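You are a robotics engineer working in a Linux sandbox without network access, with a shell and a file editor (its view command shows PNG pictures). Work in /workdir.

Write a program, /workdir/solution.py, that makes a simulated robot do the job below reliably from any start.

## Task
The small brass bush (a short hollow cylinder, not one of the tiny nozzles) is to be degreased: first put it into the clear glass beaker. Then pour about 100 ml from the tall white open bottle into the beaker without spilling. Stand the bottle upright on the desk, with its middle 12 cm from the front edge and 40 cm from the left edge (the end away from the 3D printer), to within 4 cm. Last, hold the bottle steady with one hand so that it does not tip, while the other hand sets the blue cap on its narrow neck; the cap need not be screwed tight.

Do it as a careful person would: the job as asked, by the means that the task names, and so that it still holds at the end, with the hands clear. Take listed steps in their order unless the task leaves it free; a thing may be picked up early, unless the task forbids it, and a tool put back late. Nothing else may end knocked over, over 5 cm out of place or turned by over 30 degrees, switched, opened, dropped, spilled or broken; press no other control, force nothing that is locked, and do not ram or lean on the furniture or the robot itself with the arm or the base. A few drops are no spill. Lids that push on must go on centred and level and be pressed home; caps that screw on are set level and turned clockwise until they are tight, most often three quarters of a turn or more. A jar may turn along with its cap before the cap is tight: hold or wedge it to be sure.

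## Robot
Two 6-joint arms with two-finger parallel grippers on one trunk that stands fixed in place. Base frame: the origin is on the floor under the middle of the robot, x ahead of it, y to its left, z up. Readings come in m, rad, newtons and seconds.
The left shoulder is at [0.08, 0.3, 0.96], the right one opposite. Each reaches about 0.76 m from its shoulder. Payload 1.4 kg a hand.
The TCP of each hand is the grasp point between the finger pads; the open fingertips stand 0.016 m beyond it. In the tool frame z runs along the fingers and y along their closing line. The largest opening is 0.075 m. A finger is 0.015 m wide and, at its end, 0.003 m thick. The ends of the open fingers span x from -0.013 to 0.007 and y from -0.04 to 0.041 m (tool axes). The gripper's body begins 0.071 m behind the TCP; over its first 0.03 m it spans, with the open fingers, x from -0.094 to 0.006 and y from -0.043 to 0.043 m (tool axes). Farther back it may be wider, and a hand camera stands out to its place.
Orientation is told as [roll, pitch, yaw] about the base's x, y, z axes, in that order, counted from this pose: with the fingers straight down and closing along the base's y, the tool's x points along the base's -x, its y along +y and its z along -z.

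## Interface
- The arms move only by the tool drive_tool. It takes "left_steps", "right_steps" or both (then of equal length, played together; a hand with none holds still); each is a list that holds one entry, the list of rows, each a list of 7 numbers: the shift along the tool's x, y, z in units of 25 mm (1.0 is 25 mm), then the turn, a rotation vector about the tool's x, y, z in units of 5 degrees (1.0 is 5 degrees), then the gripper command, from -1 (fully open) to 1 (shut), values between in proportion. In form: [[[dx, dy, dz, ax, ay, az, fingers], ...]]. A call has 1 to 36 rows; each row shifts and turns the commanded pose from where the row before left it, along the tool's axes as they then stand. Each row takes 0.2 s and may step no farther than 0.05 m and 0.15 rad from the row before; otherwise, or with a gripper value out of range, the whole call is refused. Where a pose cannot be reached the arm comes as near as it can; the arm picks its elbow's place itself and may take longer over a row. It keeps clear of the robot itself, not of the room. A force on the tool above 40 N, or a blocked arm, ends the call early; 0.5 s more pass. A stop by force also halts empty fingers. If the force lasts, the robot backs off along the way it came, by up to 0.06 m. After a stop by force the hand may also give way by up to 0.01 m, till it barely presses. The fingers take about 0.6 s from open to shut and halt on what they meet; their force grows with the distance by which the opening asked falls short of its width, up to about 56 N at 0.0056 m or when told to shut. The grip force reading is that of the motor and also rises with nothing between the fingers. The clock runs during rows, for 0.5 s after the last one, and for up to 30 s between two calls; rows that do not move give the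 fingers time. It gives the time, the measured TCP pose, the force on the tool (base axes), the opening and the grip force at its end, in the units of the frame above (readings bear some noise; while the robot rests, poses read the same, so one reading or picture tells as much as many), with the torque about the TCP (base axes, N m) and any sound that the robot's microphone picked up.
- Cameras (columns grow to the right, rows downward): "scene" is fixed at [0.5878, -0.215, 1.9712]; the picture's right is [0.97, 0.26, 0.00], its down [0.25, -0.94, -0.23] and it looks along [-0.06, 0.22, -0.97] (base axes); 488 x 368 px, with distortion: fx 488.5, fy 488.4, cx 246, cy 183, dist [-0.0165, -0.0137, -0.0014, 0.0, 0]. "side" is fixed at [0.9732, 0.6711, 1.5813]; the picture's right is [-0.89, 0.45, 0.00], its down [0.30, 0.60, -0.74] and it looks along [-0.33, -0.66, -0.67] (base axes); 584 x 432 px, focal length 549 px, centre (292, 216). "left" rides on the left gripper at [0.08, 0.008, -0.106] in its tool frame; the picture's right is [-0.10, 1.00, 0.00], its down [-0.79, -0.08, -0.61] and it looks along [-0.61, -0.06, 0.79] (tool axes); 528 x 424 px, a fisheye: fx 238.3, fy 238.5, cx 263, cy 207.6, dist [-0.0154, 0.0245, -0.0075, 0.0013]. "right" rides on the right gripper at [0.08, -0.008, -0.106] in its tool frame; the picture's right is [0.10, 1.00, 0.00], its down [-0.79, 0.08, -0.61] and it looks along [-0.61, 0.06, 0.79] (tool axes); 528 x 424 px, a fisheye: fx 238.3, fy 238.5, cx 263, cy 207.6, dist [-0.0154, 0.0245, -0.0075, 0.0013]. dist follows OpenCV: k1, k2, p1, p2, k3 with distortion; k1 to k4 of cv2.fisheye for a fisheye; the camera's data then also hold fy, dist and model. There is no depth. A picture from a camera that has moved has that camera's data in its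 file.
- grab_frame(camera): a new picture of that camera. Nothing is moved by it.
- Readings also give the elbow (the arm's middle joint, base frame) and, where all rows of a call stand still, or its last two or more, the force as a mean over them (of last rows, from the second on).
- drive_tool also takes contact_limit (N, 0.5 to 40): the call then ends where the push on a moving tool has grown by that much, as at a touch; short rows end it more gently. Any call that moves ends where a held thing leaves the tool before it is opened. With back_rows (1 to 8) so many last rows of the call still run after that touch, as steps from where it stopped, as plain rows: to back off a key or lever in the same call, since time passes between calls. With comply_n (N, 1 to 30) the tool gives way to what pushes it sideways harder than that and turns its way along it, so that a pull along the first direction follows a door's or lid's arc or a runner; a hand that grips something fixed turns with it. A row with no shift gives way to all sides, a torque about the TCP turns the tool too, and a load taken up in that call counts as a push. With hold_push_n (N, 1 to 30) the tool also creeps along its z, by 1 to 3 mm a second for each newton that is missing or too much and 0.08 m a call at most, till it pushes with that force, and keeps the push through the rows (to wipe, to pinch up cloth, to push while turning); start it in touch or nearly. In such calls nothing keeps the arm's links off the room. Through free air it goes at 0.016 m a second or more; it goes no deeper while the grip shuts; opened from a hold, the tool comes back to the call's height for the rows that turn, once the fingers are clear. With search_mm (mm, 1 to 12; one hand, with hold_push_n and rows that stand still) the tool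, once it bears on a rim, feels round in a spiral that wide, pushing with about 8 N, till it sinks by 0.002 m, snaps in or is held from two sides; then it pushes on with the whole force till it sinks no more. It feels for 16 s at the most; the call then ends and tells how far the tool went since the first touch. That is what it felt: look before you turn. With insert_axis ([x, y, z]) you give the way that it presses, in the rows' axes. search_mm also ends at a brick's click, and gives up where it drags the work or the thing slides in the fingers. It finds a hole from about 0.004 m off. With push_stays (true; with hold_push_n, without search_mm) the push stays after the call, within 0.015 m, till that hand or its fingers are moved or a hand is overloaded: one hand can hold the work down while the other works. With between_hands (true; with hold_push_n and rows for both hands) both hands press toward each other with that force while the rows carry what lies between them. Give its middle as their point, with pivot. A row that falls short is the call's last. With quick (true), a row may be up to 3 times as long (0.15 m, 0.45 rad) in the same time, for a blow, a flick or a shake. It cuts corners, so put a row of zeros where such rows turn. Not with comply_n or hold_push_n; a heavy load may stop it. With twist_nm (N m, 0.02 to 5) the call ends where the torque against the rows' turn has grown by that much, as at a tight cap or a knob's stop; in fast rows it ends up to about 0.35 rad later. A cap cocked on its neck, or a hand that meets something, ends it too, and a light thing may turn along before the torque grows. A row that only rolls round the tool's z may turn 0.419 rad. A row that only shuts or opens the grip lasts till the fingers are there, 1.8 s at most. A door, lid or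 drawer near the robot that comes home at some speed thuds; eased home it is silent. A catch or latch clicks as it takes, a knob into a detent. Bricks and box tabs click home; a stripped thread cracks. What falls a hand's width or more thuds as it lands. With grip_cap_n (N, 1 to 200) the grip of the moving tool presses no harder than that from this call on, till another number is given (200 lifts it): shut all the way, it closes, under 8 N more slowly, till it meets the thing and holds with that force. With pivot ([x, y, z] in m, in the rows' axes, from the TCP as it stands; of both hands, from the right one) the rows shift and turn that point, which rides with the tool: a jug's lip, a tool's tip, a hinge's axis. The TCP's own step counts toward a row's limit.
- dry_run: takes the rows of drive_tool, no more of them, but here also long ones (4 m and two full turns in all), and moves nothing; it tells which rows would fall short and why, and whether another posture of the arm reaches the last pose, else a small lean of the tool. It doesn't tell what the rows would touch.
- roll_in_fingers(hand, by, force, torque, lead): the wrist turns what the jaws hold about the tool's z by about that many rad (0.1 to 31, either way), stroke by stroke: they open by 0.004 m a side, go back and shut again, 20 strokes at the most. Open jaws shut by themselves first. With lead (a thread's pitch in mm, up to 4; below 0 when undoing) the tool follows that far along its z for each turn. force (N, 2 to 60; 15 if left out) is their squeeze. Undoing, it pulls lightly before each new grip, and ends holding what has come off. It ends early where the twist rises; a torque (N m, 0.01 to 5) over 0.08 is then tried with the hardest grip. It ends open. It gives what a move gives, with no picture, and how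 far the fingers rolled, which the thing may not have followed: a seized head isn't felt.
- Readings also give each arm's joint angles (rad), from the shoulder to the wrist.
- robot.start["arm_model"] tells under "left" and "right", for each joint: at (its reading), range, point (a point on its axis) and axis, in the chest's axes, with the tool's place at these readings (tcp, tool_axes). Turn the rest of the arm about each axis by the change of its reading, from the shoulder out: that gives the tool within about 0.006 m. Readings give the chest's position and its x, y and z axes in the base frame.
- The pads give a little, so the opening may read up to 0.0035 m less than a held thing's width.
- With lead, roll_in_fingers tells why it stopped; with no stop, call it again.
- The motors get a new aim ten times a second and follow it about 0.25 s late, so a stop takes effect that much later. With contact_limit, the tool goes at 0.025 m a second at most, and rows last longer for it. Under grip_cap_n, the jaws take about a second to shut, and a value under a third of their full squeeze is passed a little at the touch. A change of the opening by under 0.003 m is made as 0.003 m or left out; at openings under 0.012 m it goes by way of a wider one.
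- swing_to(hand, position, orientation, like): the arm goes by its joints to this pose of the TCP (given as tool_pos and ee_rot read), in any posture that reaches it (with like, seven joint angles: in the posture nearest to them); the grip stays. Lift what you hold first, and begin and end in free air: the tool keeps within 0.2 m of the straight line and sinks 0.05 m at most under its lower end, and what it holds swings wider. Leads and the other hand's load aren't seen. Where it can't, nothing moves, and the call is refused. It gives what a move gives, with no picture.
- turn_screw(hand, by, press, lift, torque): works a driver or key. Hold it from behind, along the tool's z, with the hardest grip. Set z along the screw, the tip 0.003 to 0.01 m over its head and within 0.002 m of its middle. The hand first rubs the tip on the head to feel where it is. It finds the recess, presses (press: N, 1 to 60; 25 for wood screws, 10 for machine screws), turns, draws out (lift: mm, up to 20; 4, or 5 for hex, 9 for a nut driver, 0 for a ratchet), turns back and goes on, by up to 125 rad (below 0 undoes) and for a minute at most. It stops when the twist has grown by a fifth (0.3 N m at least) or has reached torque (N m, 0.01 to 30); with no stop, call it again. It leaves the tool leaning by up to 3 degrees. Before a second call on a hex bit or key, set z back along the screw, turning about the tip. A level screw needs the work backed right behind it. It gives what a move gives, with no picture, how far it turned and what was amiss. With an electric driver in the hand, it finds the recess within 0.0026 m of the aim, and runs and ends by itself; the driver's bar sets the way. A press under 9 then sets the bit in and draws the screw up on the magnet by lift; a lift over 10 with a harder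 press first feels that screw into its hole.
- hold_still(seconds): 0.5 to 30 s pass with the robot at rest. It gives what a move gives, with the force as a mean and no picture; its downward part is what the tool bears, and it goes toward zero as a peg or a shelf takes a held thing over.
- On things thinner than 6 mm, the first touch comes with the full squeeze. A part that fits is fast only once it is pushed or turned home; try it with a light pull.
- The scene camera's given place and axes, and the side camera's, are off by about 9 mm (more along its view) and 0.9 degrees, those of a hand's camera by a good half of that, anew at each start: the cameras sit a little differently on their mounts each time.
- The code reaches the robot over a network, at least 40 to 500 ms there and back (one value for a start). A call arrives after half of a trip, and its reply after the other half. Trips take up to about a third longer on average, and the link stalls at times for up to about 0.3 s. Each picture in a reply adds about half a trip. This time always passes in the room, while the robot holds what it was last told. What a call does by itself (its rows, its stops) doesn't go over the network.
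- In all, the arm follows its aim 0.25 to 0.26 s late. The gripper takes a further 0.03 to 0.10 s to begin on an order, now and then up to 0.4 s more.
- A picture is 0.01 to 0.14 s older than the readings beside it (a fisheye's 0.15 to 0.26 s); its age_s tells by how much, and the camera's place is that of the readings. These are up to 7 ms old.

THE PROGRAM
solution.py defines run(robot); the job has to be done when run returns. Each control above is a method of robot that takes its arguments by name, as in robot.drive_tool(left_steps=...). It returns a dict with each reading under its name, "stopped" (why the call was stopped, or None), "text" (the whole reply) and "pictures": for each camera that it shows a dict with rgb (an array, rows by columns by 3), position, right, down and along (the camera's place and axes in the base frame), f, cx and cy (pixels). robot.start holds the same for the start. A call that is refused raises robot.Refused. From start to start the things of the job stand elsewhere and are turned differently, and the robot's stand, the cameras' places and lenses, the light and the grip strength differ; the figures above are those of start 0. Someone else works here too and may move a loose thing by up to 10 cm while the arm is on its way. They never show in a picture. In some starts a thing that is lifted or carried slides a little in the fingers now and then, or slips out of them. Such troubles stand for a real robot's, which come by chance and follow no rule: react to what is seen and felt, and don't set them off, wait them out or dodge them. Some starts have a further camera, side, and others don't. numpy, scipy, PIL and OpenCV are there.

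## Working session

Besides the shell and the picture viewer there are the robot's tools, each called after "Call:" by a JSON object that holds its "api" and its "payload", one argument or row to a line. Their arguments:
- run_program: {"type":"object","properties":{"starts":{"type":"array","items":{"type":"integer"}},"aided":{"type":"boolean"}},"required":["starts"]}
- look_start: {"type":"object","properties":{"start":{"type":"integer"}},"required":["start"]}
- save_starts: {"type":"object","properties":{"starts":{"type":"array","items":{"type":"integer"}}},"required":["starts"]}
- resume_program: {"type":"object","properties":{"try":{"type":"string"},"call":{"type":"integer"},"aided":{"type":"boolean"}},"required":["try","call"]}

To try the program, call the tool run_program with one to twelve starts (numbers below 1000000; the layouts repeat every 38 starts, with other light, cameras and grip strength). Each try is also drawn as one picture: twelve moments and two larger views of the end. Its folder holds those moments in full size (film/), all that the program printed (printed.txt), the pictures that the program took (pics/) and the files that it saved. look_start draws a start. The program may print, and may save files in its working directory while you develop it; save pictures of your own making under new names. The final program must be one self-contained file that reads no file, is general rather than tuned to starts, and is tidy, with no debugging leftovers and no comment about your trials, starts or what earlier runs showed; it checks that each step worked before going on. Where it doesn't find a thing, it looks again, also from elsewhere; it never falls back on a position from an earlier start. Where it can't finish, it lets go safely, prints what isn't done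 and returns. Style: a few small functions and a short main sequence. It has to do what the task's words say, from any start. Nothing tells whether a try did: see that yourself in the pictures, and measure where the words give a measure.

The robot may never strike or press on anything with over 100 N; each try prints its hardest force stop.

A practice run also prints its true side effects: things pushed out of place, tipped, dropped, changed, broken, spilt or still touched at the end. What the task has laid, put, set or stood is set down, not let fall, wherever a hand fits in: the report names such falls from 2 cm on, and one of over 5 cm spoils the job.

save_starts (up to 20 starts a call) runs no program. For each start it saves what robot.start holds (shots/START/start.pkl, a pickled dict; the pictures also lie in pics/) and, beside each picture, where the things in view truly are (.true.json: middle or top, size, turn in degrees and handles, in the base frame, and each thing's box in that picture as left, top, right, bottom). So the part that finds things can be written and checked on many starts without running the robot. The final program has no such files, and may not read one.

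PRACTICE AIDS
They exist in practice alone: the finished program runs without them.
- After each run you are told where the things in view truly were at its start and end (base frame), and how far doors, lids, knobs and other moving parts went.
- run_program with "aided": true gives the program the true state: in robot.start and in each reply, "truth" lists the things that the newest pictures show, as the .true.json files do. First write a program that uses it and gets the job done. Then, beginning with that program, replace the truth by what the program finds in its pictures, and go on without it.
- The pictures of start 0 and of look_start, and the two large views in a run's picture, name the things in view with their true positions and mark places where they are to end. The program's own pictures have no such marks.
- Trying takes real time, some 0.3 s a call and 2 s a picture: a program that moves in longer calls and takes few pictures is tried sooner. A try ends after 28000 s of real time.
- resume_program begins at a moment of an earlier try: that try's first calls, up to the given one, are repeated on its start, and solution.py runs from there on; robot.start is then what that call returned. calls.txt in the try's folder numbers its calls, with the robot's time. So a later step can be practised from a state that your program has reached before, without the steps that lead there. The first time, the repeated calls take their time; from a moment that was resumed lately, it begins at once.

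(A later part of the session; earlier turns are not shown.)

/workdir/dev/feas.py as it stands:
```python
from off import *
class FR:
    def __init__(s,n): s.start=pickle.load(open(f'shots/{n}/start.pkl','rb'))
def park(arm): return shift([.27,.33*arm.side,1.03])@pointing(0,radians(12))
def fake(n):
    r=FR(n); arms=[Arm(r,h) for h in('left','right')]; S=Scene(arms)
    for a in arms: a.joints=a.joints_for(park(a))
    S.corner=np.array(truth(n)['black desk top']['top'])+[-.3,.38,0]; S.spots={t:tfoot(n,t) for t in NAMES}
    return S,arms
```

```bash
cd /workdir && cat dev/src/30_scene* dev/src/40_steps*
```

```text
# ---------------------------------------------------------------- the desk

WORK_AREA = np.array([[0.15, -0.36], [0.9, 0.36]])
DESK_MIDDLE = np.array([0.17, -0.3, 0.0])           # from the desk's front left corner


def on_desk(point):
    return np.array([point[0], point[1], DESK_HEIGHT])


def edge_contrast(views, axis, level, span, outward):
    """How clearly, in the best view, the dark desk ends along each line at which coordinate axis has a level."""
    points = np.zeros((len(level), 40, 3)) + DESK_HEIGHT * Z
    points[..., axis], points[..., 1 - axis] = level[:, None], np.linspace(*span, 40)
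    best = 0
    for view in views:
        inner, outer = (view.project(points + side * outward * np.eye(3)[axis]) for side in (-0.006, 0.006))
        above = (level - place(view.camera)[axis]) * outward > 0
        weight = sample(view.free, inner) * sample(view.free, outer) * above[:, None]
        shade = view.logs.mean(-1)
        best = np.maximum(best, weight * np.clip(2 * (sample(shade, outer) - sample(shade, inner)), 0, 1))
    return best


def find_corner(views):
    """The desk's front left corner; or None."""
    fronts = np.arange(0.05, 0.6, 0.002)
    depthwise = (edge_contrast(views, 0, fronts, (-0.15, 0.2), -1).mean(-1)
                 + edge_contrast(views, 0, fronts + DESK_DEPTH, (-0.05, 0.2), 1).mean(-1))
    front = fronts[depthwise > 0.9 * depthwise.max()].mean()
    lefts = np.arange(0.1, 0.55, 0.002)
    unbroken = np.quantile(edge_contrast(views, 1, lefts, (front + 0.05, front + DESK_DEPTH - 0.05), 1), 0.3, axis=-1) > 0.4
    if depthwise.max() < 0.6 or not unbroken.any():
        return None
    return np.array([front, lefts[unbroken & (lefts < lefts[unbroken][0] + 0.02)].mean(), DESK_HEIGHT])


class Scene:
    """Where the things stand, and the views that tell so."""

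    def __init__(self, arms):
        self.arms, self.views, self.sightings = arms, [], []
        self.spots, self.corner, self.setbacks = {}, None, 0
        self.loose = [BOTTLE, CAP, BUSH, BEAKER]        # the things that are either on the desk or in a hand

    def refit(self, scales=(1,)):
        calibrate(self.arms, self.views, self.sightings, scales)

    def sight(self, view, thing, spot, slack=0.004):
        """Enters the thing's outline in this view as evidence, if it shows well at that spot."""
        pose, (seen,), share = measure([view], thing, shift(spot), slack)
        if share > 0.4:
            self.sightings.append((view, spot, seen))
        return place(pose) if share > 0.4 else None

    def first_fit(self):
        """Calibrates from scratch by the two things that a single picture shows for sure."""
        self.sightings = []
        self.refit((8, 4, 2, 1))
        for thing in (CAP, BOTTLE):
            finds = []
            for view in self.views:
                foot, score = search([view], thing, *WORK_AREA, width=3.5)
                pose, (seen,), share = measure([view], thing, shift(foot), 0.02, spans=(8, 5, 3, 2))
                if score > 0.5 and share > 0.5:
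                    finds.append((view, place(pose), seen))
            if finds:
                spot = on_desk(np.median([foot for _, foot, _ in finds], axis=0))
                self.sightings += [(view, spot, seen) for view, foot, seen in finds if norm(foot - spot) < 0.07]
        self.refit((4, 2, 1))

    def study(self):
        """Finds the desk and the things in all views so far. Tells whether none is missing."""
        self.first_fit()
        self.corner = find_corner(self.views)
        if self.corner is None:
            return False
        self.spots, self.sightings = {}, []
        for thing in self.loose:
            spot, score = search(self.views, thing, *self.desk_area(), taken=self.taken(thing))
            DBG(thing.name, round(score, 2), end=' ')
            if score > 0.35:
                self.spots[thing] = spot
                for view in self.views:
                    self.sight(view, thing, spot)
        self.refit()
        return len(self.spots) == len(self.loose)

    def desk_area(self):
        return self.corner[:2] + [0, -0.66], self.corner[:2] + [DESK_DEPTH, 0]

    def taken(self, but):
        """Where the other things leave no room for this one. The bush has room in the beaker."""
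        return [(spot, thing.radius) for thing, spot in self.spots.items()
                if thing is not but and {but, thing} != {BUSH, BEAKER}]

    def space(self, arm, skip=(), more=(), other=None):
        """What the arm must keep clear of. other may give the other arm's joints and hand as they will be."""
        if self.corner is None:
            blocks = [box((0.15, -1, 0), (1, 1, 0.9))]
        else:
            blocks = [*FURNISHINGS + np.r_[self.corner, np.zeros(4)]]
        for thing, spot in self.spots.items():
            if thing not in skip:
                blocks += [post(*spot[:2], radius, height, spot[2]) for radius, height in thing.profile[1::2]]
        partner = self.partner(arm)
        return Space(arm, [TRUNK, *blocks, *more], arm_balls(partner, *other or (partner.joints, partner.hand)), self.setbacks)

    def partner(self, arm):
        return self.arms[1 - self.arms.index(arm)]

    def holder(self, thing):
        return next((arm for arm in self.arms if arm.load is thing), None)

    def free_arms(self):
        return [arm for arm in self.arms if arm.load is None]

    def travel(self, arm, pose, speed=1.0):
        """Takes the hand to the pose by a clear way."""
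        for _ in range(3):
            route = self.space(arm).route(pose, arm.hand)
            if route is None:
                break
            if all(arm.follow(joints, speed) for joints in route if abs(joints - arm.joints).max() > 0.03):
                return arm.settle(pose, 0.004, 3)
        raise Setback(f'the {arm.name} arm finds no clear way')

    def park(self, arm):
        arm.rise()
        self.travel(arm, posture(arm, *PARKED))

    def find(self, view, thing, foot, lead=None):
        """The thing's foot near the given one, and its trace; or None.

        With lead, a place farther off is taken instead if its match is better by that much.
        """
        if thing is BEAKER and BOTTLE in self.spots:
            view = view.without(self.spots[BOTTLE] + thing_points(BOTTLE))
        eye = on_desk(place(view.camera))
        width = np.clip(0.9 / norm(foot - place(view.camera)), 2, 6)
        near, score = search([view], thing, foot[:2] - 0.012, foot[:2] + 0.012, width)
        places = [(near, score)]
        if lead and score + lead < 1 and sample(view.free, view.project(foot + thing_points(thing))).mean() > 0.3:
            other, rival = search([view], thing, foot[:2] - 0.13, foot[:2] + 0.13, width, [*self.taken(thing), (eye, 0.04)])
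            if rival > score + 0.1: DBG('    find', thing.name, round(score, 2), round(rival, 2), (other - foot).round(3))
            if rival > max(score + lead, 0.55):
                places.insert(0, (other, rival))
        for start, score in places:
            pose, (seen,), share = measure([view], thing, shift(start), 0.005, spans=(8, 5, 3, 2))
            self.last = round(score, 2), round(share, 2); DBG(end='')
            enough = np.interp(score, (0.8, 0.9), (0.42 if lead else 0.25, 0.05))      # a toppled thing has another outline
            if share > enough and max(score, share - 0.25) > (0.35 if norm(place(pose) - foot) < 0.015 else 0.55):
                return place(pose), seen
        return None

    def watch(self, arm, target):
        """Takes a picture and learns from it. Makes sure that the target is where it was."""
        view, expected = arm.look(), self.spots[target].copy()
        for thing, spot in list(self.spots.items()):
            found = self.find(view, thing, spot, 0.2 if thing is target else 0.45)
            if thing is target: DBG('    watch', thing.name, *self.last, found and (1e3 * (found[0] - spot)).round(1))
            if found:
                if norm(found[0] - spot) > (0.02 if thing is target else 0.03):
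                    DBG('  MOVED', thing.name, (found[0] - spot).round(3))
                    self.spots[thing] = on_desk(found[0])
                self.sightings.append((view, self.spots[thing], found[1]))
            elif thing is target:
                del self.spots[thing]
        self.views.append(view)
        self.refit()
        if target not in self.spots or norm(self.spots[target] - expected) > 0.015:
            raise Setback(f'the {target.name} is not where it was')

    def glance(self, arm, thing, foot):
        """The foot of a thing close by, as seen from where the hand is now; None if it is not there."""
        view = arm.look()
        found = self.find(view, thing, foot)
        DBG('    glance', thing.name, *self.last, found and (1e3 * (found[0] - foot)).round(1), 'elbow', np.degrees(arm.joints[2]).round())
        if not found:
            return None
        change, sight = found[0] - foot, unit(foot - place(view.camera))
        change -= 0.7 * (change @ sight) * sight        # a picture tells the bearing better than the range
        return foot + change if norm(change) < 0.012 else None

    def seek(self, thing):
        """Looks all over the desk for a thing that is not where it was."""
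        for lookouts in LOOKOUTS:
            for arm in self.arms:
                if arm.load is BOTTLE:
                    continue
                if arm.load is None:
                    arm.open()
                views = []
                for lookout in lookouts:
                    with suppress(Setback):
                        self.travel(arm, posture(arm, *lookout))
                        views.append(arm.look())
                self.park(arm)
                spot, score = search(views, thing, *self.desk_area(), taken=self.taken(thing)) if views else (None, 0)
                DBG('  seek', thing.name, arm.name, score, spot)
                if score > 0.56:
                    self.spots[thing] = spot
                    return
        raise Trouble(f'the {thing.name} is not found')


# ---------------------------------------------------------------- survey

# Poses of the left hand, mirrored for the right one: x, y, z, and yaw and tilt in degrees.
PARKED = (0.27, 0.33, 1.03, 0, 12)
LOOKOUTS = (((0.28, 0.17, 1.0, -18, 10), (0.42, 0.02, 1.0, -12, 20), (0.52, 0.12, 1.0, -62, 30)),
            ((0.4, 0.2, 1.0, -35, 20), (0.54, 0.1, 0.99, -5, 38), (0.42, -0.03, 0.98, -35, 30)))


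def posture(arm, x, y, z, yaw, tilt):
    return shift([x, y * arm.side, z]) @ pointing(radians(yaw) * arm.side, radians(tilt))


def sight_fingertips(scene, arm):
    """Holds the fingers up against the wall, open and shut, to learn how the camera sits."""
    for across in (0.08, 0.02, 0.14):
        arm.follow(arm.joints_for(posture(arm, 0.48, across * arm.side, 0.99, -5, 50)))
        for width in (0, FULL_OPENING):
            arm.open(width)
            view = arm.look()
            arm.tips += fingertips(view)
        scene.views.append(view)
        if len(arm.tips) >= 3:
            break


def survey(scene):
    """Looks over the desk with both hands, from more places if need be, until all things are found."""
    for arm in scene.arms:
        arm.glide(posture(arm, *PARKED), speed=1.0)
    for lookouts in LOOKOUTS:
        for arm in scene.arms:
            for lookout in lookouts:
                arm.follow(arm.joints_for(posture(arm, *lookout)))
                scene.views.append(arm.look())
            if not arm.tips:
                sight_fingertips(scene, arm)
            arm.follow(arm.joints_for(posture(arm, *PARKED)))
        if scene.study():
            return
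    raise Trouble('not all things are found')


# ---------------------------------------------------------------- picking up

PAD = np.array([-0.003, 0.0, 0.009])       # where the fingertips bear on a small thing


def pinches(arm, thing, spot, opening, tilts, rolls):
    """What speaks against each way to just above a fingertip grasp of a small thing; and the ways, from its foot."""
    yaw, tilt, roll, back, short = grid(radians(np.arange(-80, 81, 10)), radians(tilts), radians(rolls),
                                        (0, 0.03, 0.055), (0, 0.003, 0.007))
    beyond = 0.005 * (roll != 0) + 0.003 * (arm.misses % 3) - short     # rolled fingers squeeze out what they barely reach
    edge = shift(FINGERTIP[0] * X)
    grasps = (turn(Z, yaw + arm.azimuth(spot)) @ shift(np.outer(beyond, X)) @ pointing(0, tilt) @ shift(-PAD)
              @ edge @ turn(Z, roll) @ inv(edge))
    shut, wide = (carry(grasps, FINGERTIP + np.outer([half, -half - 0.003], Y))[..., 2].min(-1)
                  for half in (thing.radius - 0.0015, opening / 2 + 0.0015))
    floor = np.minimum(wide, place(grasps @ arm.mount)[:, 2] - CAMERA_RADIUS)
    overlap = thing.height - 2 * thing.radius * np.tan(np.arcsin(abs(grasps[:, 2, 1]))) - 0.3 * (shut - wide) - (wide - floor)
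    away = 0.055 * Z + back[:, None] * unit(arm.base - spot)
    ways = shift(away[:, None] * [[1], [0.35], [0]] + (0.003 - floor)[:, None, None] * Z) @ grasps[:, None]
    faults = (np.exp(1 - overlap / 0.003) + 0.2 * roll ** 2 + 15000 * short ** 2 + 0.01 * (abs(yaw) + abs(tilt - 0.5)) + 0.2 * back
              + 0.5 * risk(arm.room(shift(spot) @ ways[:, 1])))
    keep = faults < 2
    return faults[keep], ways[keep]


def close_in(scene, arm, thing, way):
    """Takes the hand along a way that is given from the thing's foot, by sight. Gives that foot."""
    scene.travel(arm, shift(scene.spots[thing]) @ way[0])
    scene.watch(arm, thing)
    foot = scene.spots[thing]
    arm.settle(shift(foot) @ way[0])
    for pose in way[1:]:
        foot = scene.glance(arm, thing, foot)
        if foot is None or not arm.glide(shift(foot) @ pose, 0.015):
            arm.glide(shift(scene.spots[thing]) @ way[0])
            raise Setback(f'the {thing.name} is not reached')
        arm.settle(shift(foot) @ pose, 0.0015, 4)
        DBG('  at', (1e3 * (place(arm.pose) - place(shift(foot) @ pose))).round(1))
    return foot


def pick_up(scene, thing, plan, force):
    """Grasps and lifts the thing as plan(scene) says, unless it is held already. Gives the arm that holds it."""
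    if scene.holder(thing):
        return scene.holder(thing)
    arm, opening, way = plan(scene)
    arm.open(opening)
    foot = close_in(scene, arm, thing, way)
    if thing is not BOTTLE:
        arm.land(shift(foot) @ way[-1])
    DBG('  landed', (1e3 * (place(arm.pose) - place(shift(foot) @ way[-1]))).round(1))
    arm.squeeze(force)
    arm.load, arm.hold = thing, inv(arm.pose) @ shift(foot)
    DBG('  grasped', arm.opening)
    with suppress(Slip):
        if arm.holds:
            arm.glide(shift(0.04 * Z) @ arm.pose if thing is BOTTLE else shift(foot) @ way[0])
            del scene.spots[thing]
            arm.misses = 0
            return arm
    scene.spots[thing], arm.misses = on_desk(foot), arm.misses + 1
    arm.open(opening)
    arm.glide(shift(foot) @ way[0])
    raise Setback(f'the {thing.name} does not stay in the fingers')


# ---------------------------------------------------------------- the bush

def plan_bush(scene):
    """The arm, the opening and the way to grasp the bush. A rolled hand reaches farther."""
    spot, options = scene.spots[BUSH], []
    for arm in scene.free_arms():
        later = min(plan_drop(scene, arm)[0], 3)
        for opening, tilts, rolls in ((0.04, (0, 15, 30, 40, 45, 48, 50, 52, 54, 56, 58), (0,)),
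                                      (0.03, np.arange(52, 72, 2), (-40, -30, -20, 20, 30, 40))):
            faults, ways = pinches(arm, BUSH, spot, opening, tilts, rolls)
            faults += risk(scene.space(arm, [BUSH]).margins(shift(spot) @ ways, Hand(opening)))
            options.append(best_of(faults + later, ways) + (arm, opening))
            if (faults < 0.2).any():
                break
    fault, way, arm, opening = choose(options, 'the bush is out of reach')
    DBG('  plan_bush', round(fault, 2), arm.name, opening, 'yaw,tilt,roll', np.degrees(Rotation.from_matrix(way[-1][:3, :3]).as_euler('ZYZ') * [1, -1, 1] + [0, np.pi, 0]).round(), 'z', place(way[-1])[2].round(4), 'elbow', np.degrees(arm.joints_for(shift(spot) @ way)[:, 2]).round())
    return arm, opening, way


def plan_drop(scene, arm):
    """What speaks against the way that takes the bush deepest into the beaker; and that way, from the beaker's foot."""
    spot = scene.spots[BEAKER]
    held = PAD if arm.load is None else place(arm.hold @ shift(Z * BUSH.height / 2))
    yaw, tilt, ahead = grid(radians(np.arange(-60, 61, 15)), radians(np.arange(0, 95, 5)), np.arange(-0.016, 0.017, 0.004))
    steep = np.minimum(tilt, radians(40))           # from a flat hand the beaker would be seen before the light wall
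    poses, lookouts = (turn(Z, yaw + arm.azimuth(spot)) @ shift(np.outer(ahead - 0.36 * (np.sin(tilt) - np.sin(t)), X))
                       @ pointing(0, t) @ shift(-held) for t in (tilt, steep))
    fingers = hand_points(0.026, 0.005)
    points = carry(poses, fingers[fingers[:, 2] > -0.035])
    depth = np.where(norm(points[..., :2], axis=-1) > BEAKER.radius - 0.006, points[..., 2], 1).min(-1) - 0.003
    ways = shift(BEAKER.height * Z) @ np.stack([shift(0.04 * Z) @ lookouts, shift(0.03 * Z) @ poses,
                                                shift(np.outer(-depth, Z)) @ poses], 1)
    faults = (risk(scene.space(arm, [BEAKER]).margins(shift(spot) @ ways, Hand(0.026))) + risk(0.02 - abs(ahead)) / 2
              - 20 * depth + 0.01 * abs(yaw))
    i = faults.argmin(); DBG('  plan_drop', faults[i].round(2), np.degrees([yaw[i], tilt[i]]), ahead[i].round(3), 'depth', depth[i].round(3))
    return best_of(faults, ways)


def bush_inside(view, foot):
    """Whether a patch of brass shows on the floor of the beaker."""
    x, y = grid(*[np.linspace(-1, 1, 60) * BEAKER.radius] * 2)
    pixels = view.project(foot + np.c_[x, y, np.full(len(x), 0.012)][np.hypot(x, y) < BEAKER.radius - 0.004])
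    shade = sample(view.logs, pixels) @ BUSH.tint
    brass = (shade > np.median(shade) + BUSH.contrast / 2) * sample(view.free, pixels)
    DBG('  bush_inside', brass.mean().round(3))
    return brass.mean() > 0.02


def drop_bush(scene):
    if BUSH in scene.spots and norm(scene.spots[BUSH] - scene.spots[BEAKER]) < BEAKER.radius:
        del scene.spots[BUSH]
    else:
        arm = pick_up(scene, BUSH, plan_bush, 20)
        fault, way = plan_drop(scene, arm)
        if fault == np.inf:
            set_down(scene, arm, scene.corner + DESK_MIDDLE, 0.12)
            raise Setback('the beaker is out of reach of the hand that holds the bush')
        foot = close_in(scene, arm, BEAKER, way[:2])
        lookout, above, inside = shift(foot) @ way
        arm.glide(inside, 0.015)
        DBG('  inside', (1e3 * place(arm.pose - inside)).round(1))
        arm.open(0.026)
        arm.glide(above, 0.015)
        arm.glide(lookout)
        if not bush_inside(arm.look(), foot):
            raise Setback('the bush is not seen in the beaker')
    scene.loose.remove(BUSH)
```

```bash
cd /workdir && cat dev/src/50_bottle* dev/src/60_cap* dev/src/70_main*
```

```text
# ---------------------------------------------------------------- pouring

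GOAL = np.array([0.12, -0.40, 0.0])         # from the desk's front left corner
NECK = BOTTLE.profile[-1][0]
POUR_ANGLES = radians([30, 45, 60, 75, 90, 105])
BEAKER_BORE, BEAKER_FLOOR = 0.0335, 0.004
WANTED_ML = 100
STEEPEST = 108              # degrees of tipping at which the bottle has run empty


def side_grasps(scene, arm, tilt, height, depth):
    """What speaks against each way to a grasp round the bottle's body; and the ways, from its foot."""
    spot, yaw = scene.spots[BOTTLE], radians(np.arange(-90, 91, 10))
    stops = shift([(-0.09, 0, 0.025), (-0.055, 0, 0.003), (depth, 0, 0)])
    ways = shift(height * Z) @ turn(Z, yaw + arm.azimuth(spot))[:, None] @ stops @ pointing(0, radians(tilt))
    space = scene.space(arm, [BOTTLE], [post(*spot[:2], NECK - 0.005, BOTTLE.height, DESK_HEIGHT)])
    return risk(space.margins(shift(spot) @ ways, Hand())) + 0.01 * abs(yaw), ways


def tipped(mouth, spin, angle):
    """The bottle's pose when it is tipped by angle along the x of a pose over the beaker's rim."""
    back = np.interp(angle, radians([0, 45, 75]), (0.075, 0.016, 0.012))
    above = np.interp(angle, radians([0, 45, 60, 80]), (0.09, 0.066, 0.052, 0.034))
    lip = shift(np.stack([-back, 0 * back, above], -1))
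    return mouth @ lip @ turn(Y, angle) @ shift([-NECK, 0, -BOTTLE.height]) @ turn(Z, spin)


def plan_pour(scene, arm, hold):
    """What speaks against the best way to pour; its mouth, from the beaker's foot, and its spin."""
    spot = scene.spots[BEAKER]
    heading, twist, lift, short = grid(radians(np.arange(-120, 121, 10)), radians(np.arange(-90, 91, 10)),
                                       (0, 0.012), (0, 0.011, 0.02))
    offset = np.outer(BEAKER.height + lift, Z) + np.outer(short, unit((arm.base - spot) * [1, 1, 0]))
    mouth, spin = shift(offset) @ turn(Z, heading + arm.azimuth(spot)), twist - np.arctan2(*inv(hold)[1::-1, 2])
    ways = shift(spot) @ tipped(mouth[:, None], spin[:, None], POUR_ANGLES) @ inv(hold)
    stream = post(*spot[:2], 0.012, BEAKER.height + 0.03, DESK_HEIGHT)
    faults = risk(scene.space(arm, [BOTTLE], [stream]).margins(ways, Hand(2 * BOTTLE.radius)))
    usable = faults < np.inf
    faults[usable] += risk(scene.space(arm, [BOTTLE, BEAKER]).margins(ways[usable], Hand(2 * BOTTLE.radius, BOTTLE, hold)))
    off_centre = norm(carry(tipped(mouth, spin, np.pi / 2), np.array([[0, 0, BOTTLE.height]]))[:, 0, :2], axis=-1)
    faults += risk(BEAKER_BORE - 0.007 - off_centre) + 3 * lift + 10 * short + 0.1 * (heading * arm.side > 0)
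    best = faults.argmin()
    DBG('  plan_pour', faults[best].round(2), np.degrees([heading[best], twist[best]]).round(), lift[best], short[best])
    return faults[best], mouth[best], spin[best]


def plan_stand(scene, arm, hand, aim, leeway, skip=()):
    """What speaks against the best way to stand a load near the aim, and that way: above, down, away."""
    spin, x, y = grid(radians(np.arange(0, 360, 10)), *[np.linspace(-leeway, leeway, 3 + int(leeway / 0.03))] * 2)
    down = shift(aim + np.outer(x, X) + np.outer(y, Y)) @ turn(Z, spin) @ inv(hand.hold)
    away = 0.02 * Z - 0.085 * unit(down[:, :3, 2] * [1, 1, 0]) if hand.load is BOTTLE else np.tile(0.05 * Z, (len(down), 1))
    ways = np.stack([shift(0.04 * Z) @ down, down, shift(away) @ down], 1)
    space = scene.space(arm, skip)
    faults = (risk(space.margins(ways[:, :2], Hand(FULL_OPENING, hand.load, hand.hold))) + risk(space.margins(ways[:, 2:], Hand()))
              + 0.06 * np.hypot(x, y) / leeway + 0.01 * abs(arm.joints_for(down)[:, 4]))
    for thing in scene.spots.keys() - skip:
        faults += np.exp(-norm(place(down @ hand.hold) - scene.spots[thing], axis=-1) / 0.05)
    return best_of(faults, ways)


def plan_bottle(scene, pouring=True):
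    """The arm, the opening and the way to a grasp of the bottle that also serves for pouring and for standing it."""
    spot, options = scene.spots[BOTTLE], []
    for rank, arm in enumerate(sorted(scene.free_arms(), key=lambda arm: norm(spot - arm.base))):
        for tilt, height in ((75, 0.085), (65, 0.085), (85, 0.1), (55, 0.085)):
            fault, way = best_of(*side_grasps(scene, arm, tilt, height, 0.004))
            if fault < 1 and not any(option[0] < 0.2 for option in options):
                hand = Hand(FULL_OPENING, BOTTLE, inv(way[-1]))
                fault += plan_stand(scene, arm, hand, scene.corner + GOAL, 0.012, [BOTTLE, CAP])[0] + 0.1 * rank
                options.append((fault + (plan_pour(scene, arm, hand.hold)[0] if pouring else 0), arm, FULL_OPENING, way))
                DBG('  plan_bottle', arm.name, tilt, options[-1][0].round(2))
    return choose(options, 'the bottle cannot be handled where things stand')[1:]


def plan_watch(scene, arm, bottles):
    """What speaks against the best pose from which to see the beaker's inside and the bottle at its poses; and that pose."""
    spot, pourer = scene.spots[BEAKER], scene.partner(arm)
    around, away, height, yaw, tilt = grid(radians(np.arange(0, 360, 15)), (0.17, 0.21, 0.25, 0.3, 0.36), (0.17, 0.21),
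                                           radians([-45, -30, 30, 45]), radians([10, 25, 40, 55]))
    eyes = spot + place(turn(Z, around) @ shift(np.outer(away, -X))) + np.outer(height, Z)
    poses = shift(eyes) @ pointing(around + yaw, tilt) @ shift(-place(arm.mount))
    keep = arm.room(poses) > 0.008
    poses, eyes, around, away, height = (a[keep] for a in (poses, eyes, around, away, height))
    view = [view for view in scene.views if view.arm is arm and view.opening > 0.07][-1]
    shown = [sample(view.free, view.pixels(carry(inv(poses @ arm.mount), points))).mean(-1)
             for points in (spot + thing_points(BEAKER) * [1.2, 1.2, 0.7], carry(bottles[3], thing_points(BOTTLE)))]
    pouring = pourer.joints_for(bottles @ inv(pourer.hold))
    hidden = scene.space(arm, other=(pouring, pourer.hand)).sight_gaps(eyes, spot + 0.02 * Z) < 0.026
    space = scene.space(arm, other=(np.r_[np.linspace(pourer.joints, pouring[0], 8), pouring], pourer.hand))
    across = np.cos(around - np.arctan2(*bottles[3, 1::-1, 2]))
    faults = 5 * (1 - shown[0]) + 1 - shown[1] + hidden + away + abs(height / away - 0.7) / 5 + 0.5 * (across - 0.1) ** 2
    best = np.argsort(faults)[:600]
    faults = faults[best] + 3 * risk(space.margins(poses[best, None], Hand()) - 0.005)
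    i = best[faults.argmin()]; DBG('  plan_watch', faults.min().round(2), 'around', np.degrees(around[i]).round(), away[i], height[i], 'shown', shown[0][i].round(2), shown[1][i].round(2), hidden[i], across[i].round(2))
    return best_of(faults, poses[best])


class Gauge:
    """Reads the beaker's filling from how high its far wall has changed, for a camera that stays put."""

    def __init__(self, view, foot):
        self.heights = np.arange(BEAKER_FLOOR - 0.015, 0.075, 0.00025)
        far = np.arctan2(*(foot - place(view.camera))[1::-1]) + radians(np.linspace(-60, 60, 49))
        self.wall = foot + place(turn(Z, far) @ shift(BEAKER_BORE * X)) + self.heights[:, None, None] * Z
        self.surround = foot + thing_points(BEAKER) * np.linspace(1.5, 3, 8)[:, None, None] * [1, 1, 0.2]
        self.empty = self.shades(view)

    def shades(self, view):
        logs = cv2.GaussianBlur(view.logs, (0, 0), 0.7)
        return [sample(logs, view.project(points)) for points in (self.wall, self.surround)]

    def changes(self, view):
        wall, surround = (now - before for now, before in zip(self.shades(view), self.empty))
        return norm(wall - np.median(surround, axis=(0, 1)), axis=-1)

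    def read(self, view):
        """Millilitres in the beaker."""
        wet = np.clip(np.quantile(self.changes(view), 0.3, axis=1) / 0.11 - 1, -1, 1)
        level = self.heights[np.cumsum(wet).argmax()] - BEAKER_FLOOR
        return max(level, 0) * np.pi * BEAKER_BORE ** 2 * 1e6


def sight_load(arm, view):
    """The pose of what the hand holds, which may have slid."""
    expected, spans = arm.pose @ arm.hold, (12, 8, 5, 3, 2)
    if arm.load is CAP:
        fits = [measure([view.whole()], shape, expected, 0.004, 0.2, spans) for shape in (CAP_WALL, CAP)]
    else:
        fits = [measure([view], arm.load, expected, 0.003, 0.05, spans)]
    pose, _, share = max(fits, key=lambda fit: fit[2])
    DBG('    hold', (1e3 * place(inv(arm.pose) @ pose - arm.hold)).round(1), np.degrees(rotation_vector(inv(arm.pose) @ pose @ inv(arm.hold))).round(1), round(share, 2))
    return pose if share > 0.3 else expected


def check_hold(arm):
    view = arm.look()
    arm.hold = inv(arm.pose) @ sight_load(arm, view)


def capacity(angle):
    """The most millilitres that stay in the bottle when it is tipped by so many degrees."""
    x, y, z = grid(*[np.arange(-0.0325, 0.033, 0.001)] * 2, np.arange(0.002, BOTTLE.height, 0.002))
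    inside = np.hypot(x, y) < np.interp(z, *np.transpose(BOTTLE.profile)[::-1]) - 0.001
    over_lip = (z - BOTTLE.height) * np.cos(radians(angle)) - (x - NECK) * np.sin(radians(angle))
    return 0.002 * np.clip(0.5 - over_lip[inside] / 0.001, 0, 1).sum()


def fill(arm, watcher, gauge, tool):
    """Tips the bottle little by little until the beaker holds the wanted amount, and tips it back as it was."""
    angle, poured, content = 55, 0.0, 0.0

    def read(rows):
        """The gauge's reading, or what must have run out of the bottle by now if that is more."""
        nonlocal content
        seen = gauge.read(watcher.look(rows))
        content = 0.0 if seen < 10 else content or seen + capacity(angle)
        if angle > 76: DBG('    seen %.1f least %.1f content %.0f' % (seen, content - capacity(angle), content))
        return max(seen, 0.95 * (content - capacity(angle)))

    for _ in range(3):
        rate, then = 0.0, arm.time
        while poured + 0.9 * rate < WANTED_ML - 1 and angle < STEEPEST:
            angle += np.clip((WANTED_ML + 8 - poured - 2 * rate) / 24, 0, 1.5) if poured > 3 else 2.5
            arm.follow(arm.joints_for(tool(angle)), 0.5)
            before, poured = poured, read(0)
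            rate, then = max(poured - before, 0) / (arm.time - then), arm.time
            if angle > 76: DBG('  pour %.1f true %.1f ml %.1f rate %.1f t %.1f' % (angle, np.degrees(np.arccos((arm.pose @ arm.hold)[2, 2])), poured, rate, then), (1e3 * place(arm.pose @ arm.hold @ shift([0, 0, .155]) - tool(angle) @ arm.hold @ shift([0, 0, .155]))).round(1))
        arm.reach(tool([angle - 6, angle - 12]), 1.0)
        poured = read(5)
        DBG('  poured', poured)
        if poured > 0.9 * WANTED_ML or angle >= STEEPEST:
            break
        angle -= 2
    arm.reach(tool(np.linspace(angle - 12, 55, 4)), 0.6)
    return poured


def pour(scene):
    arm = pick_up(scene, BOTTLE, plan_bottle, 40)
    watcher = scene.partner(arm)
    watcher.open()
    withdraw(scene)
    check_hold(arm)
    _, mouth, spin = choose([plan_pour(scene, arm, arm.hold)], 'the bottle cannot be brought over the beaker')
    bottles = shift(scene.spots[BEAKER]) @ tipped(mouth, spin, POUR_ANGLES)
    scene.travel(watcher, choose([plan_watch(scene, watcher, bottles)], 'there is no place to watch the beaker from')[1])
    scene.watch(watcher, BEAKER)
    foot = scene.spots[BEAKER]

    def tool(angle):
        return shift(foot) @ tipped(mouth, spin, radians(angle)) @ inv(arm.hold)

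    scene.travel(arm, tool(30), 0.6)
    arm.reach(tool(np.arange(35, 56, 5)), 0.5)
    check_hold(arm)
    arm.settle(tool(55), 0.003, 3)
    view = watcher.look()
    found = scene.find(view, BEAKER, foot, 0.2)
    DBG('  beaker', *scene.last, found and (1e3 * (found[0] - foot)).round(1))
    poured = fill(arm, watcher, Gauge(view, found[0]), tool) if found and norm(found[0] - foot) < 0.012 else None
    arm.reach(tool(np.arange(48, -1, -8)), 0.6)
    arm.reach(shift(0.02 * Z) @ tool(0), 0.6)
    if poured is None:
        del scene.spots[BEAKER]
        raise Setback('the beaker is not under the bottle')
    print(f'Poured about {poured:.0f} ml.')
    if poured < 0.65 * WANTED_ML:
        raise Trouble('too little has run into the beaker')


# ---------------------------------------------------------------- setting down

def hold_aside(scene, arm):
    """Takes the upright bottle out of the other arm's way."""
    spin, x, y, z = grid(radians(np.arange(0, 360, 15)), (0.32, 0.38, 0.44, 0.5), (0.2, 0.26, 0.32, 0.38), (0.04, 0.08, 0.12))
    poses = shift(np.c_[x, y * arm.side, z + DESK_HEIGHT]) @ turn(Z, spin) @ inv(arm.hold)
    faults = (risk(scene.space(arm).margins(poses[:, None], arm.hand) - 0.005) + 0.2 * z - 0.5 * y
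              + 0.05 * abs(arm.joints_for(poses)[:, 4]))
    i = faults.argmin(); DBG('  aside', faults[i].round(2), x[i], y[i], z[i], np.degrees(arm.joints_for(poses[i])).round())
    scene.travel(arm, choose([best_of(faults, poses)], 'there is no room for the bottle')[1], 0.6)


def withdraw(scene):
    """Takes the hands out of the way, the higher one first. Shut fingers without a load open."""
    for arm in sorted(scene.arms, key=lambda arm: (arm.load is BOTTLE, -place(arm.pose)[2])):
        if arm.load is None and arm.grip == 1:
            arm.open(arm.opening + 0.03)
        with suppress(Trouble):
            if arm.load is BOTTLE:
                hold_aside(scene, arm)
            else:
                scene.park(arm)


def set_down(scene, arm, aim, leeway):
    """Stands the load on the desk near the aim and lets go of it."""
    thing = arm.load
    _, (above, down, away) = choose([plan_stand(scene, arm, arm.hand, aim, leeway)], f'the {thing.name} cannot be set down')
    scene.travel(arm, above, 0.6)
    upright = shift(on_desk(place(down @ arm.hold))) @ turn(Z, rotation_vector(down @ arm.hold)[2])
    check_hold(arm)
    down = upright @ inv(arm.hold)
    arm.glide(shift(0.01 * Z) @ down, 0.015)
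    arm.settle(shift(0.005 * Z) @ down, 0.002, 3)
    DBG('  above', (1e3 * place(arm.pose - down)).round(1))
    arm.land(shift(0.005 * Z) @ down)
    DBG('  down', (1e3 * place(arm.pose - down)).round(1))
    scene.spots[thing] = on_desk(place(arm.pose @ arm.hold))
    arm.open(arm.opening + 0.02)
    DBG('  opened', (1e3 * place(arm.pose - down)).round(1))
    arm.glide(away, 0.02)


def stand_bottle(scene):
    """Stands the bottle at its goal. The cap is taken up first, as it may lie in the way."""
    pick_up(scene, CAP, plan_cap, 22)
    withdraw(scene)
    arm = pick_up(scene, BOTTLE, lambda scene: plan_bottle(scene, pouring=False), 40)
    corner = find_corner(scene.views)
    DBG('  corner', scene.corner.round(3), corner)
    if corner is not None and norm(corner - scene.corner) < 0.03:
        scene.corner = corner
    set_down(scene, arm, scene.corner + GOAL, 0.012)


# ---------------------------------------------------------------- the cap

SEAT_DEPTH = 0.009          # how far the cap sinks over the neck
CAP_RELEASE = 0.045         # the opening that lets go of it


def on_neck(gap):
    return shift(np.multiply.outer(BOTTLE.height + np.asarray(gap), Z))


def plan_seat(scene, arm, hold, steadying):
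    """What speaks against the best way to bring the cap onto the neck in plain sight, and the cap's spin in it.

    steadying gives the joint angles of the other arm.
    """
    spot, spins = scene.spots[BOTTLE], turn(Z, radians(np.arange(0, 360, 6)))
    ways = shift(spot) @ on_neck([0.025, -SEAT_DEPTH]) @ spins[:, None] @ inv(hold)
    space = scene.space(arm, [BOTTLE], other=(steadying, Hand(2 * BOTTLE.radius, spacing=0.008)))
    sight = space.sight_gaps(place(ways[:, 1] @ arm.mount), spot + 0.135 * Z)
    faults = (risk(space.margins(ways, Hand(CAP_RELEASE, CAP, hold, 0.012))) + np.exp(-sight.clip(0) / 0.012)
              + 0.02 * abs(arm.joints_for(ways[:, 0])[:, 4]))
    return best_of(faults, spins)


def plan_steady(scene, arm, hold):
    """What speaks against the other hand's best grasp of the bottle while this arm brings the cap; and the way to it."""
    holder, best = scene.partner(arm), (np.inf, None)
    for tilt, height in ((85, 0.104), (90, 0.109), (85, 0.097), (90, 0.104), (80, 0.091), (75, 0.083)):
        for fault, way in zip(*side_grasps(scene, holder, tilt, height, -0.005)):
            if fault < min(best[0], 0.7):
                fault += plan_seat(scene, arm, hold, holder.joints_for(shift(scene.spots[BOTTLE]) @ way[-1]))[0]
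                best = (fault, way) if fault < best[0] else best
    DBG('  plan_steady', round(best[0], 2), best[1] is not None and (np.degrees([np.arctan2(best[1][-1][1, 2], best[1][-1][0, 2]), np.arccos(-best[1][-1][2, 2])]).round(), best[1][-1][2, 3].round(3)))
    return best


def plan_cap(scene):
    """The arm, the opening and the way to a grasp of the cap that also serves for setting it on. Flat grasps serve best."""
    spot, later, options = scene.spots[CAP], copy(scene), []
    later.spots = {BEAKER: scene.spots[BEAKER], BOTTLE: scene.corner + GOAL}
    for tilts in ((48,), (53,), (35, 42), (0, 15, 25)):
        for arm in scene.free_arms():
            faults, ways = pinches(arm, CAP, spot, 0.055, tilts, (0,))
            fault, way = best_of(faults + risk(scene.space(arm, [CAP]).margins(shift(spot) @ ways, Hand(0.055))), ways)
            if fault < np.inf:
                options.append((fault + min(plan_steady(later, arm, inv(way[-1]))[0], 1.5), arm, 0.055, way))
                DBG('  plan_cap', round(fault, 2), arm.name, 'tilt', np.degrees(np.arccos(-way[-1][2, 2])).round())
        if any(option[0] < 0.6 for option in options):
            break
    return choose(options, 'the cap is out of reach')[1:]


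def sight_neck(arm, view, bottle):
    """The bottle's pose, as the hand that brings the cap sees it."""
    view = view.without(carry(arm.pose @ arm.hold, thing_points(CAP)), 2)
    for _ in range(2):
        pose, _, share = measure([view], BOTTLE, bottle, (0.004, 0.004, 0.003), 0.005, spans=(10, 6, 3, 2))
        DBG('  neck', (1e3 * place(pose - bottle)).round(1), round(share, 2), 'cap off', (1e3 * (place(arm.pose @ arm.hold) - place(pose @ on_neck(0)))).round(1), 'elbow', np.degrees(arm.joints[2]).round())
        if share > 0.42:
            return pose
        bottle = shift(search([view], BOTTLE, place(bottle)[:2] - 0.025, place(bottle)[:2] + 0.025, 5)[0])
    raise Setback('the neck is not in plain sight')


def seat_cap(arm, foot, spin, start):
    """Lays the cap on the neck, start ahead of its middle, and slides it along the line of sight. Tells whether it sank."""
    bottle = shift(foot)
    forward = unit(place(bottle - arm.pose @ arm.mount) * [1, 1, 0])
    DBG('  forward', forward.round(2))

    def tool(gap, ahead=start):
        return shift(place(bottle @ on_neck(gap)) + ahead * forward) @ spin @ inv(arm.hold)

    def depth():
        nonlocal bottle
        view = arm.look()
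        with suppress(Setback):
            bottle = sight_neck(arm, view, bottle)
        gap = place(sight_load(arm, view) - bottle @ on_neck(0))
        DBG('  gap', (1e3 * gap).round(1))
        return -gap[2]

    arm.glide(tool(0.03))
    check_hold(arm)
    for gap in (0.015, 0.007):
        bottle = sight_neck(arm, arm.look(), bottle)
        arm.settle(tool(gap), 0.001, 4)
    bottle = sight_neck(arm, arm.look(), bottle)
    arm.follow(arm.joints_for(tool(-0.002)), 0.1)
    for ahead in (0, 0, 0.001, 0.002, 0.003, 0.004, 0.005, 0.006):
        if depth() > SEAT_DEPTH / 3:
            break
        arm.press(tool(0, start + ahead), 0.001 if ahead else 0.003)
    for _ in range(3):
        if not SEAT_DEPTH / 3 < depth() < 0.9 * SEAT_DEPTH:
            break
        arm.press(arm.pose, 0.003)
    return depth() > 0.55 * SEAT_DEPTH


def cap_shows(view, cap):
    """Whether the cap shows at about this pose."""
    pose, _, share = measure([view], CAP, cap, 0.004, 0.02, spans=(12, 8, 5, 3, 2))
    DBG('  cap_shows', (1e3 * place(pose - cap)).round(1), round(share, 2))
    return share > 0.3


def set_cap(scene):
    if norm(scene.spots.get(BOTTLE, np.zeros(3)) - scene.corner - GOAL) > 0.028:
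        stand_bottle(scene)
    withdraw(scene)
    arm = scene.holder(CAP)
    if arm and plan_steady(scene, arm, arm.hold)[0] > 1.1:      # a fresh grasp, by either hand, may leave more room
        set_down(scene, arm, scene.corner + DESK_MIDDLE, 0.12)
        withdraw(scene)
    arm = pick_up(scene, CAP, plan_cap, 22)
    withdraw(scene)
    holder = scene.partner(arm)
    _, way = choose([plan_steady(scene, arm, arm.hold)], 'the two hands have no room at the bottle')
    holder.open()
    foot = close_in(scene, holder, BOTTLE, way)
    holder.squeeze(25)
    scene.spots[BOTTLE] = on_desk(place(holder.pose @ inv(way[-1])))      # the hand may have shifted it
    if holder.opening < 1.6 * BOTTLE.radius:
        raise Setback('the bottle is not held')
    _, spin = choose([plan_seat(scene, arm, arm.hold, holder.joints)], 'the two hands have no room at the bottle')
    scene.travel(arm, shift(scene.spots[BOTTLE]) @ on_neck(0.03) @ spin @ inv(arm.hold))
    if not any(seat_cap(arm, scene.spots[BOTTLE], spin, start) for start in (0, -0.006, -0.003)):
        raise Setback('the cap does not sink over the neck')
    cap = arm.pose @ arm.hold
    arm.open(CAP_RELEASE)
    arm.glide(shift(0.035 * Z) @ arm.pose)
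    on_bottle = cap_shows(arm.look(), cap)
    scene.park(arm)
    holder.open()
    holder.glide(shift(foot) @ way[0], 0.02)
    if not (on_bottle or cap_shows(holder.look(), cap)):
        raise Setback('the cap is not seen on the bottle')
    scene.loose.remove(CAP)


# ---------------------------------------------------------------- the job

STEPS = ((drop_bush, 'put the bush into the beaker'), (pour, 'pour 100 ml into the beaker'),
         (stand_bottle, 'stand the bottle at its place'), (set_cap, 'set the cap on the bottle'))


def attempt(scene, step, tries=8):
    """Does a step; after a setback it clears the hands away, finds what is lost and begins the step anew."""
    for setbacks in range(tries):
        scene.setbacks = setbacks
        try:
            withdraw(scene)
            for thing in scene.loose:
                if thing not in scene.spots and not scene.holder(thing):
                    scene.seek(thing)
            return step(scene)
        except (Setback, Slip) as setback:
            print(f'Setback: {setback}.')
            DBG('SETBACK', setback)
            if setbacks == tries - 1:
                raise


def let_go(scene):
    """Sets down whatever is still held and clears the hands away."""
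    for _ in range(3):
        with suppress(Trouble, Slip):
            withdraw(scene)
            for arm in scene.arms:
                if arm.load is not None:
                    set_down(scene, arm, scene.corner + DESK_MIDDLE, 0.12)
                    withdraw(scene)
            return


def run(robot):
    scene = Scene([Arm(robot, 'left'), Arm(robot, 'right')])
    remaining = list(STEPS)
    try:
        survey(scene)
        DBG(scene.corner, [len(a.tips) for a in scene.arms])
        while remaining:
            attempt(scene, remaining[0][0])
            remaining.pop(0)
        print('The job is done.')
    except (Trouble, Slip, robot.Refused) as trouble:
        print(f'Stopped: {trouble}. Not done: ' + '; '.join(words for _, words in remaining) + '.')
        DBG('TROUBLE', trouble)
    let_go(scene)
```

```bash
cd /workdir && cat dev/t45.py && cat dev/t25.py && cat dev/mk.sh && cat dev/final.py && ls runs | tail -40
```

```text
from feas import *
import off,warnings; warnings.simplefilter('ignore')
def seterr(a,deg):
    e=np.zeros(18); e[3]=radians(deg)
    e[15:]=place(skeleton(a.base,a.home)[1]-arm_model(a.base,a.home,e)[1]); a.errors=e; a.joints=a.joints_for(park(a))
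off.plan_drop=lambda s,a:(0,None)
off.DBG=lambda *a,**k:F.append('%.2f%s%s'%(a[1],a[2][0],a[5].astype(int))) if 'plan_bush' in a[0] else 0
for n in range(38):
    S,arms=fake(n); F=[]
    for deg in (-5,0,5):
        for a in arms: seterr(a,deg)
        try: off.plan_bush(S)
        except Trouble: F.append('inf')
        if deg==-5 and F[-1]!='inf' and float(F[-1][:4])<.4: break
    else:
        q=S.spots.pop(BEAKER); F.append('| no beaker, -5:')
        for a in arms: seterr(a,-5)
        try: off.plan_bush(S)
        except Trouble: F.append('inf')
        print(n,'r %.3f'%min(norm((S.spots[BUSH]-a.base)[:2]) for a in arms),*F)
# all bush grasp attempts: bush relative to est. finger corner (forward, lateral, up) before closing, result
from lg import *
import glob
np.set_printoptions(formatter={'float':lambda x:'%5.1f'%x},linewidth=220)
for run in sys.argv[1:]:
    log,arms=load(run); prev=None
    for i,(n,k,r) in enumerate(log):
        if 'state' in r: E=r['state']['errors']
        if n!='drive_tool': continue
        h='left' if 'left_steps' in k else 'right'; a=arms[h]
        T={t['name']:t for t in r.get('truth',[])}; t=T.get('brass bush')
        if k.get('grip_cap_n')==20 and prev is not None:
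            a.errors=E[h=='right']; P=a.pose; f=unit(P[:3,2]*[1,1,0]); l=np.cross(Z,f); c=carry(P,np.array([[.006,0,.016]]))[0]
            d=np.array(prev['centre'])-c; w=a.opening; low=carry(P,FINGERTIP+np.outer([w/2,-w/2-.003],Y))[:,2].min()-.75; cam=place(P@a.mount)[2]-.766
            e=np.degrees(Rotation.from_matrix(P[:3,:3]).as_euler('ZYZ')*[1,-1,1]+[0,np.pi,0]).round()
            a.note(r); m=np.array(t['centre'])-prev['centre'] if t else 0*Z
            print(run[:3],run[9:],i,h[0],e,'elb %.0f'%np.degrees(a.joints[2]),'bush f,l',1e3*np.array([d@f,d@l]),'low,cam z',1e3*np.array([low,cam]),'w %.1f'%(1e3*a.opening),'moved f,l,z',1e3*np.array([m@f,m@l,m[2]]),t and t.get('tilt'))
        a.note(r); prev=t or prev
#!/bin/sh
cd /workdir; cat dev/src/*.py ${1:+dev/$1.py} dev/rec.py > solution.py; python3 -m py_compile solution.py
# builds the final program: dev/src without the DBG lines
import glob,re,ast,sys,builtins
src=''.join(open(f).read() for f in sorted(glob.glob('/workdir/dev/src/*.py')))
src=''.join(l for l in src.splitlines(True) if 'DBG(' not in l)
src=re.sub(r'\n{4,}','\n\n\n',src)
out=sys.argv[1] if len(sys.argv)>1 else '/workdir/solution.py'
open(out,'w').write(src); tree=ast.parse(src)
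loads={n.id for n in ast.walk(tree) if isinstance(n,ast.Name) and isinstance(n.ctx,ast.Load)}|{n.attr for n in ast.walk(tree) if isinstance(n,ast.Attribute) and isinstance(n.ctx,ast.Load)}
defs=set()
for n in ast.walk(tree):
    if isinstance(n,(ast.FunctionDef,ast.ClassDef)): defs.add(n.name)
    if isinstance(n,(ast.Import,ast.ImportFrom)): defs|={a.asname or a.name for a in n.names}
    if isinstance(n,ast.Name) and isinstance(n.ctx,ast.Store): defs.add(n.id)
    if isinstance(n,ast.Attribute) and isinstance(n.ctx,ast.Store): defs.add(n.attr)
print('unused:',sorted(d for d in defs-loads if not d.startswith('_')))
for f in ast.walk(tree):
    if isinstance(f,ast.FunctionDef):
        st={n.id for n in ast.walk(f) if isinstance(n,ast.Name) and isinstance(n.ctx,ast.Store)}|{a.arg for a in f.args.args}
        ld={n.id for n in ast.walk(f) if isinstance(n,ast.Name) and isinstance(n.ctx,ast.Load)}
        if st-ld-{'_','self'}: print(' in',f.name,st-ld-{'_','self'})
        if f.end_lineno-f.lineno>=28: print(' long',f.name,f.end_lineno-f.lineno+1)
L=src.split('\n'); print(len(L),'lines; longest',max(map(len,L)),'; over 120:',sum(len(l)>120 for l in L))
022_start148
022_start150
022_start151
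022_start157
023_start152
023_start153
023_start154
023_start155
023_start158
023_start159
023_start161
023_start163
023_start165
023_start166
023_start168
023_start178
024_start129
024_start177
024_start182
024_start187
024_start206
024_start73
mock_start0
mock_start1
mock_start13
mock_start16
mock_start22
mock_start24
mock_start25
mock_start26
mock_start27
mock_start28
mock_start3
mock_start30
mock_start31
mock_start32
mock_start34
mock_start5
mock_start8
mock_start9
```

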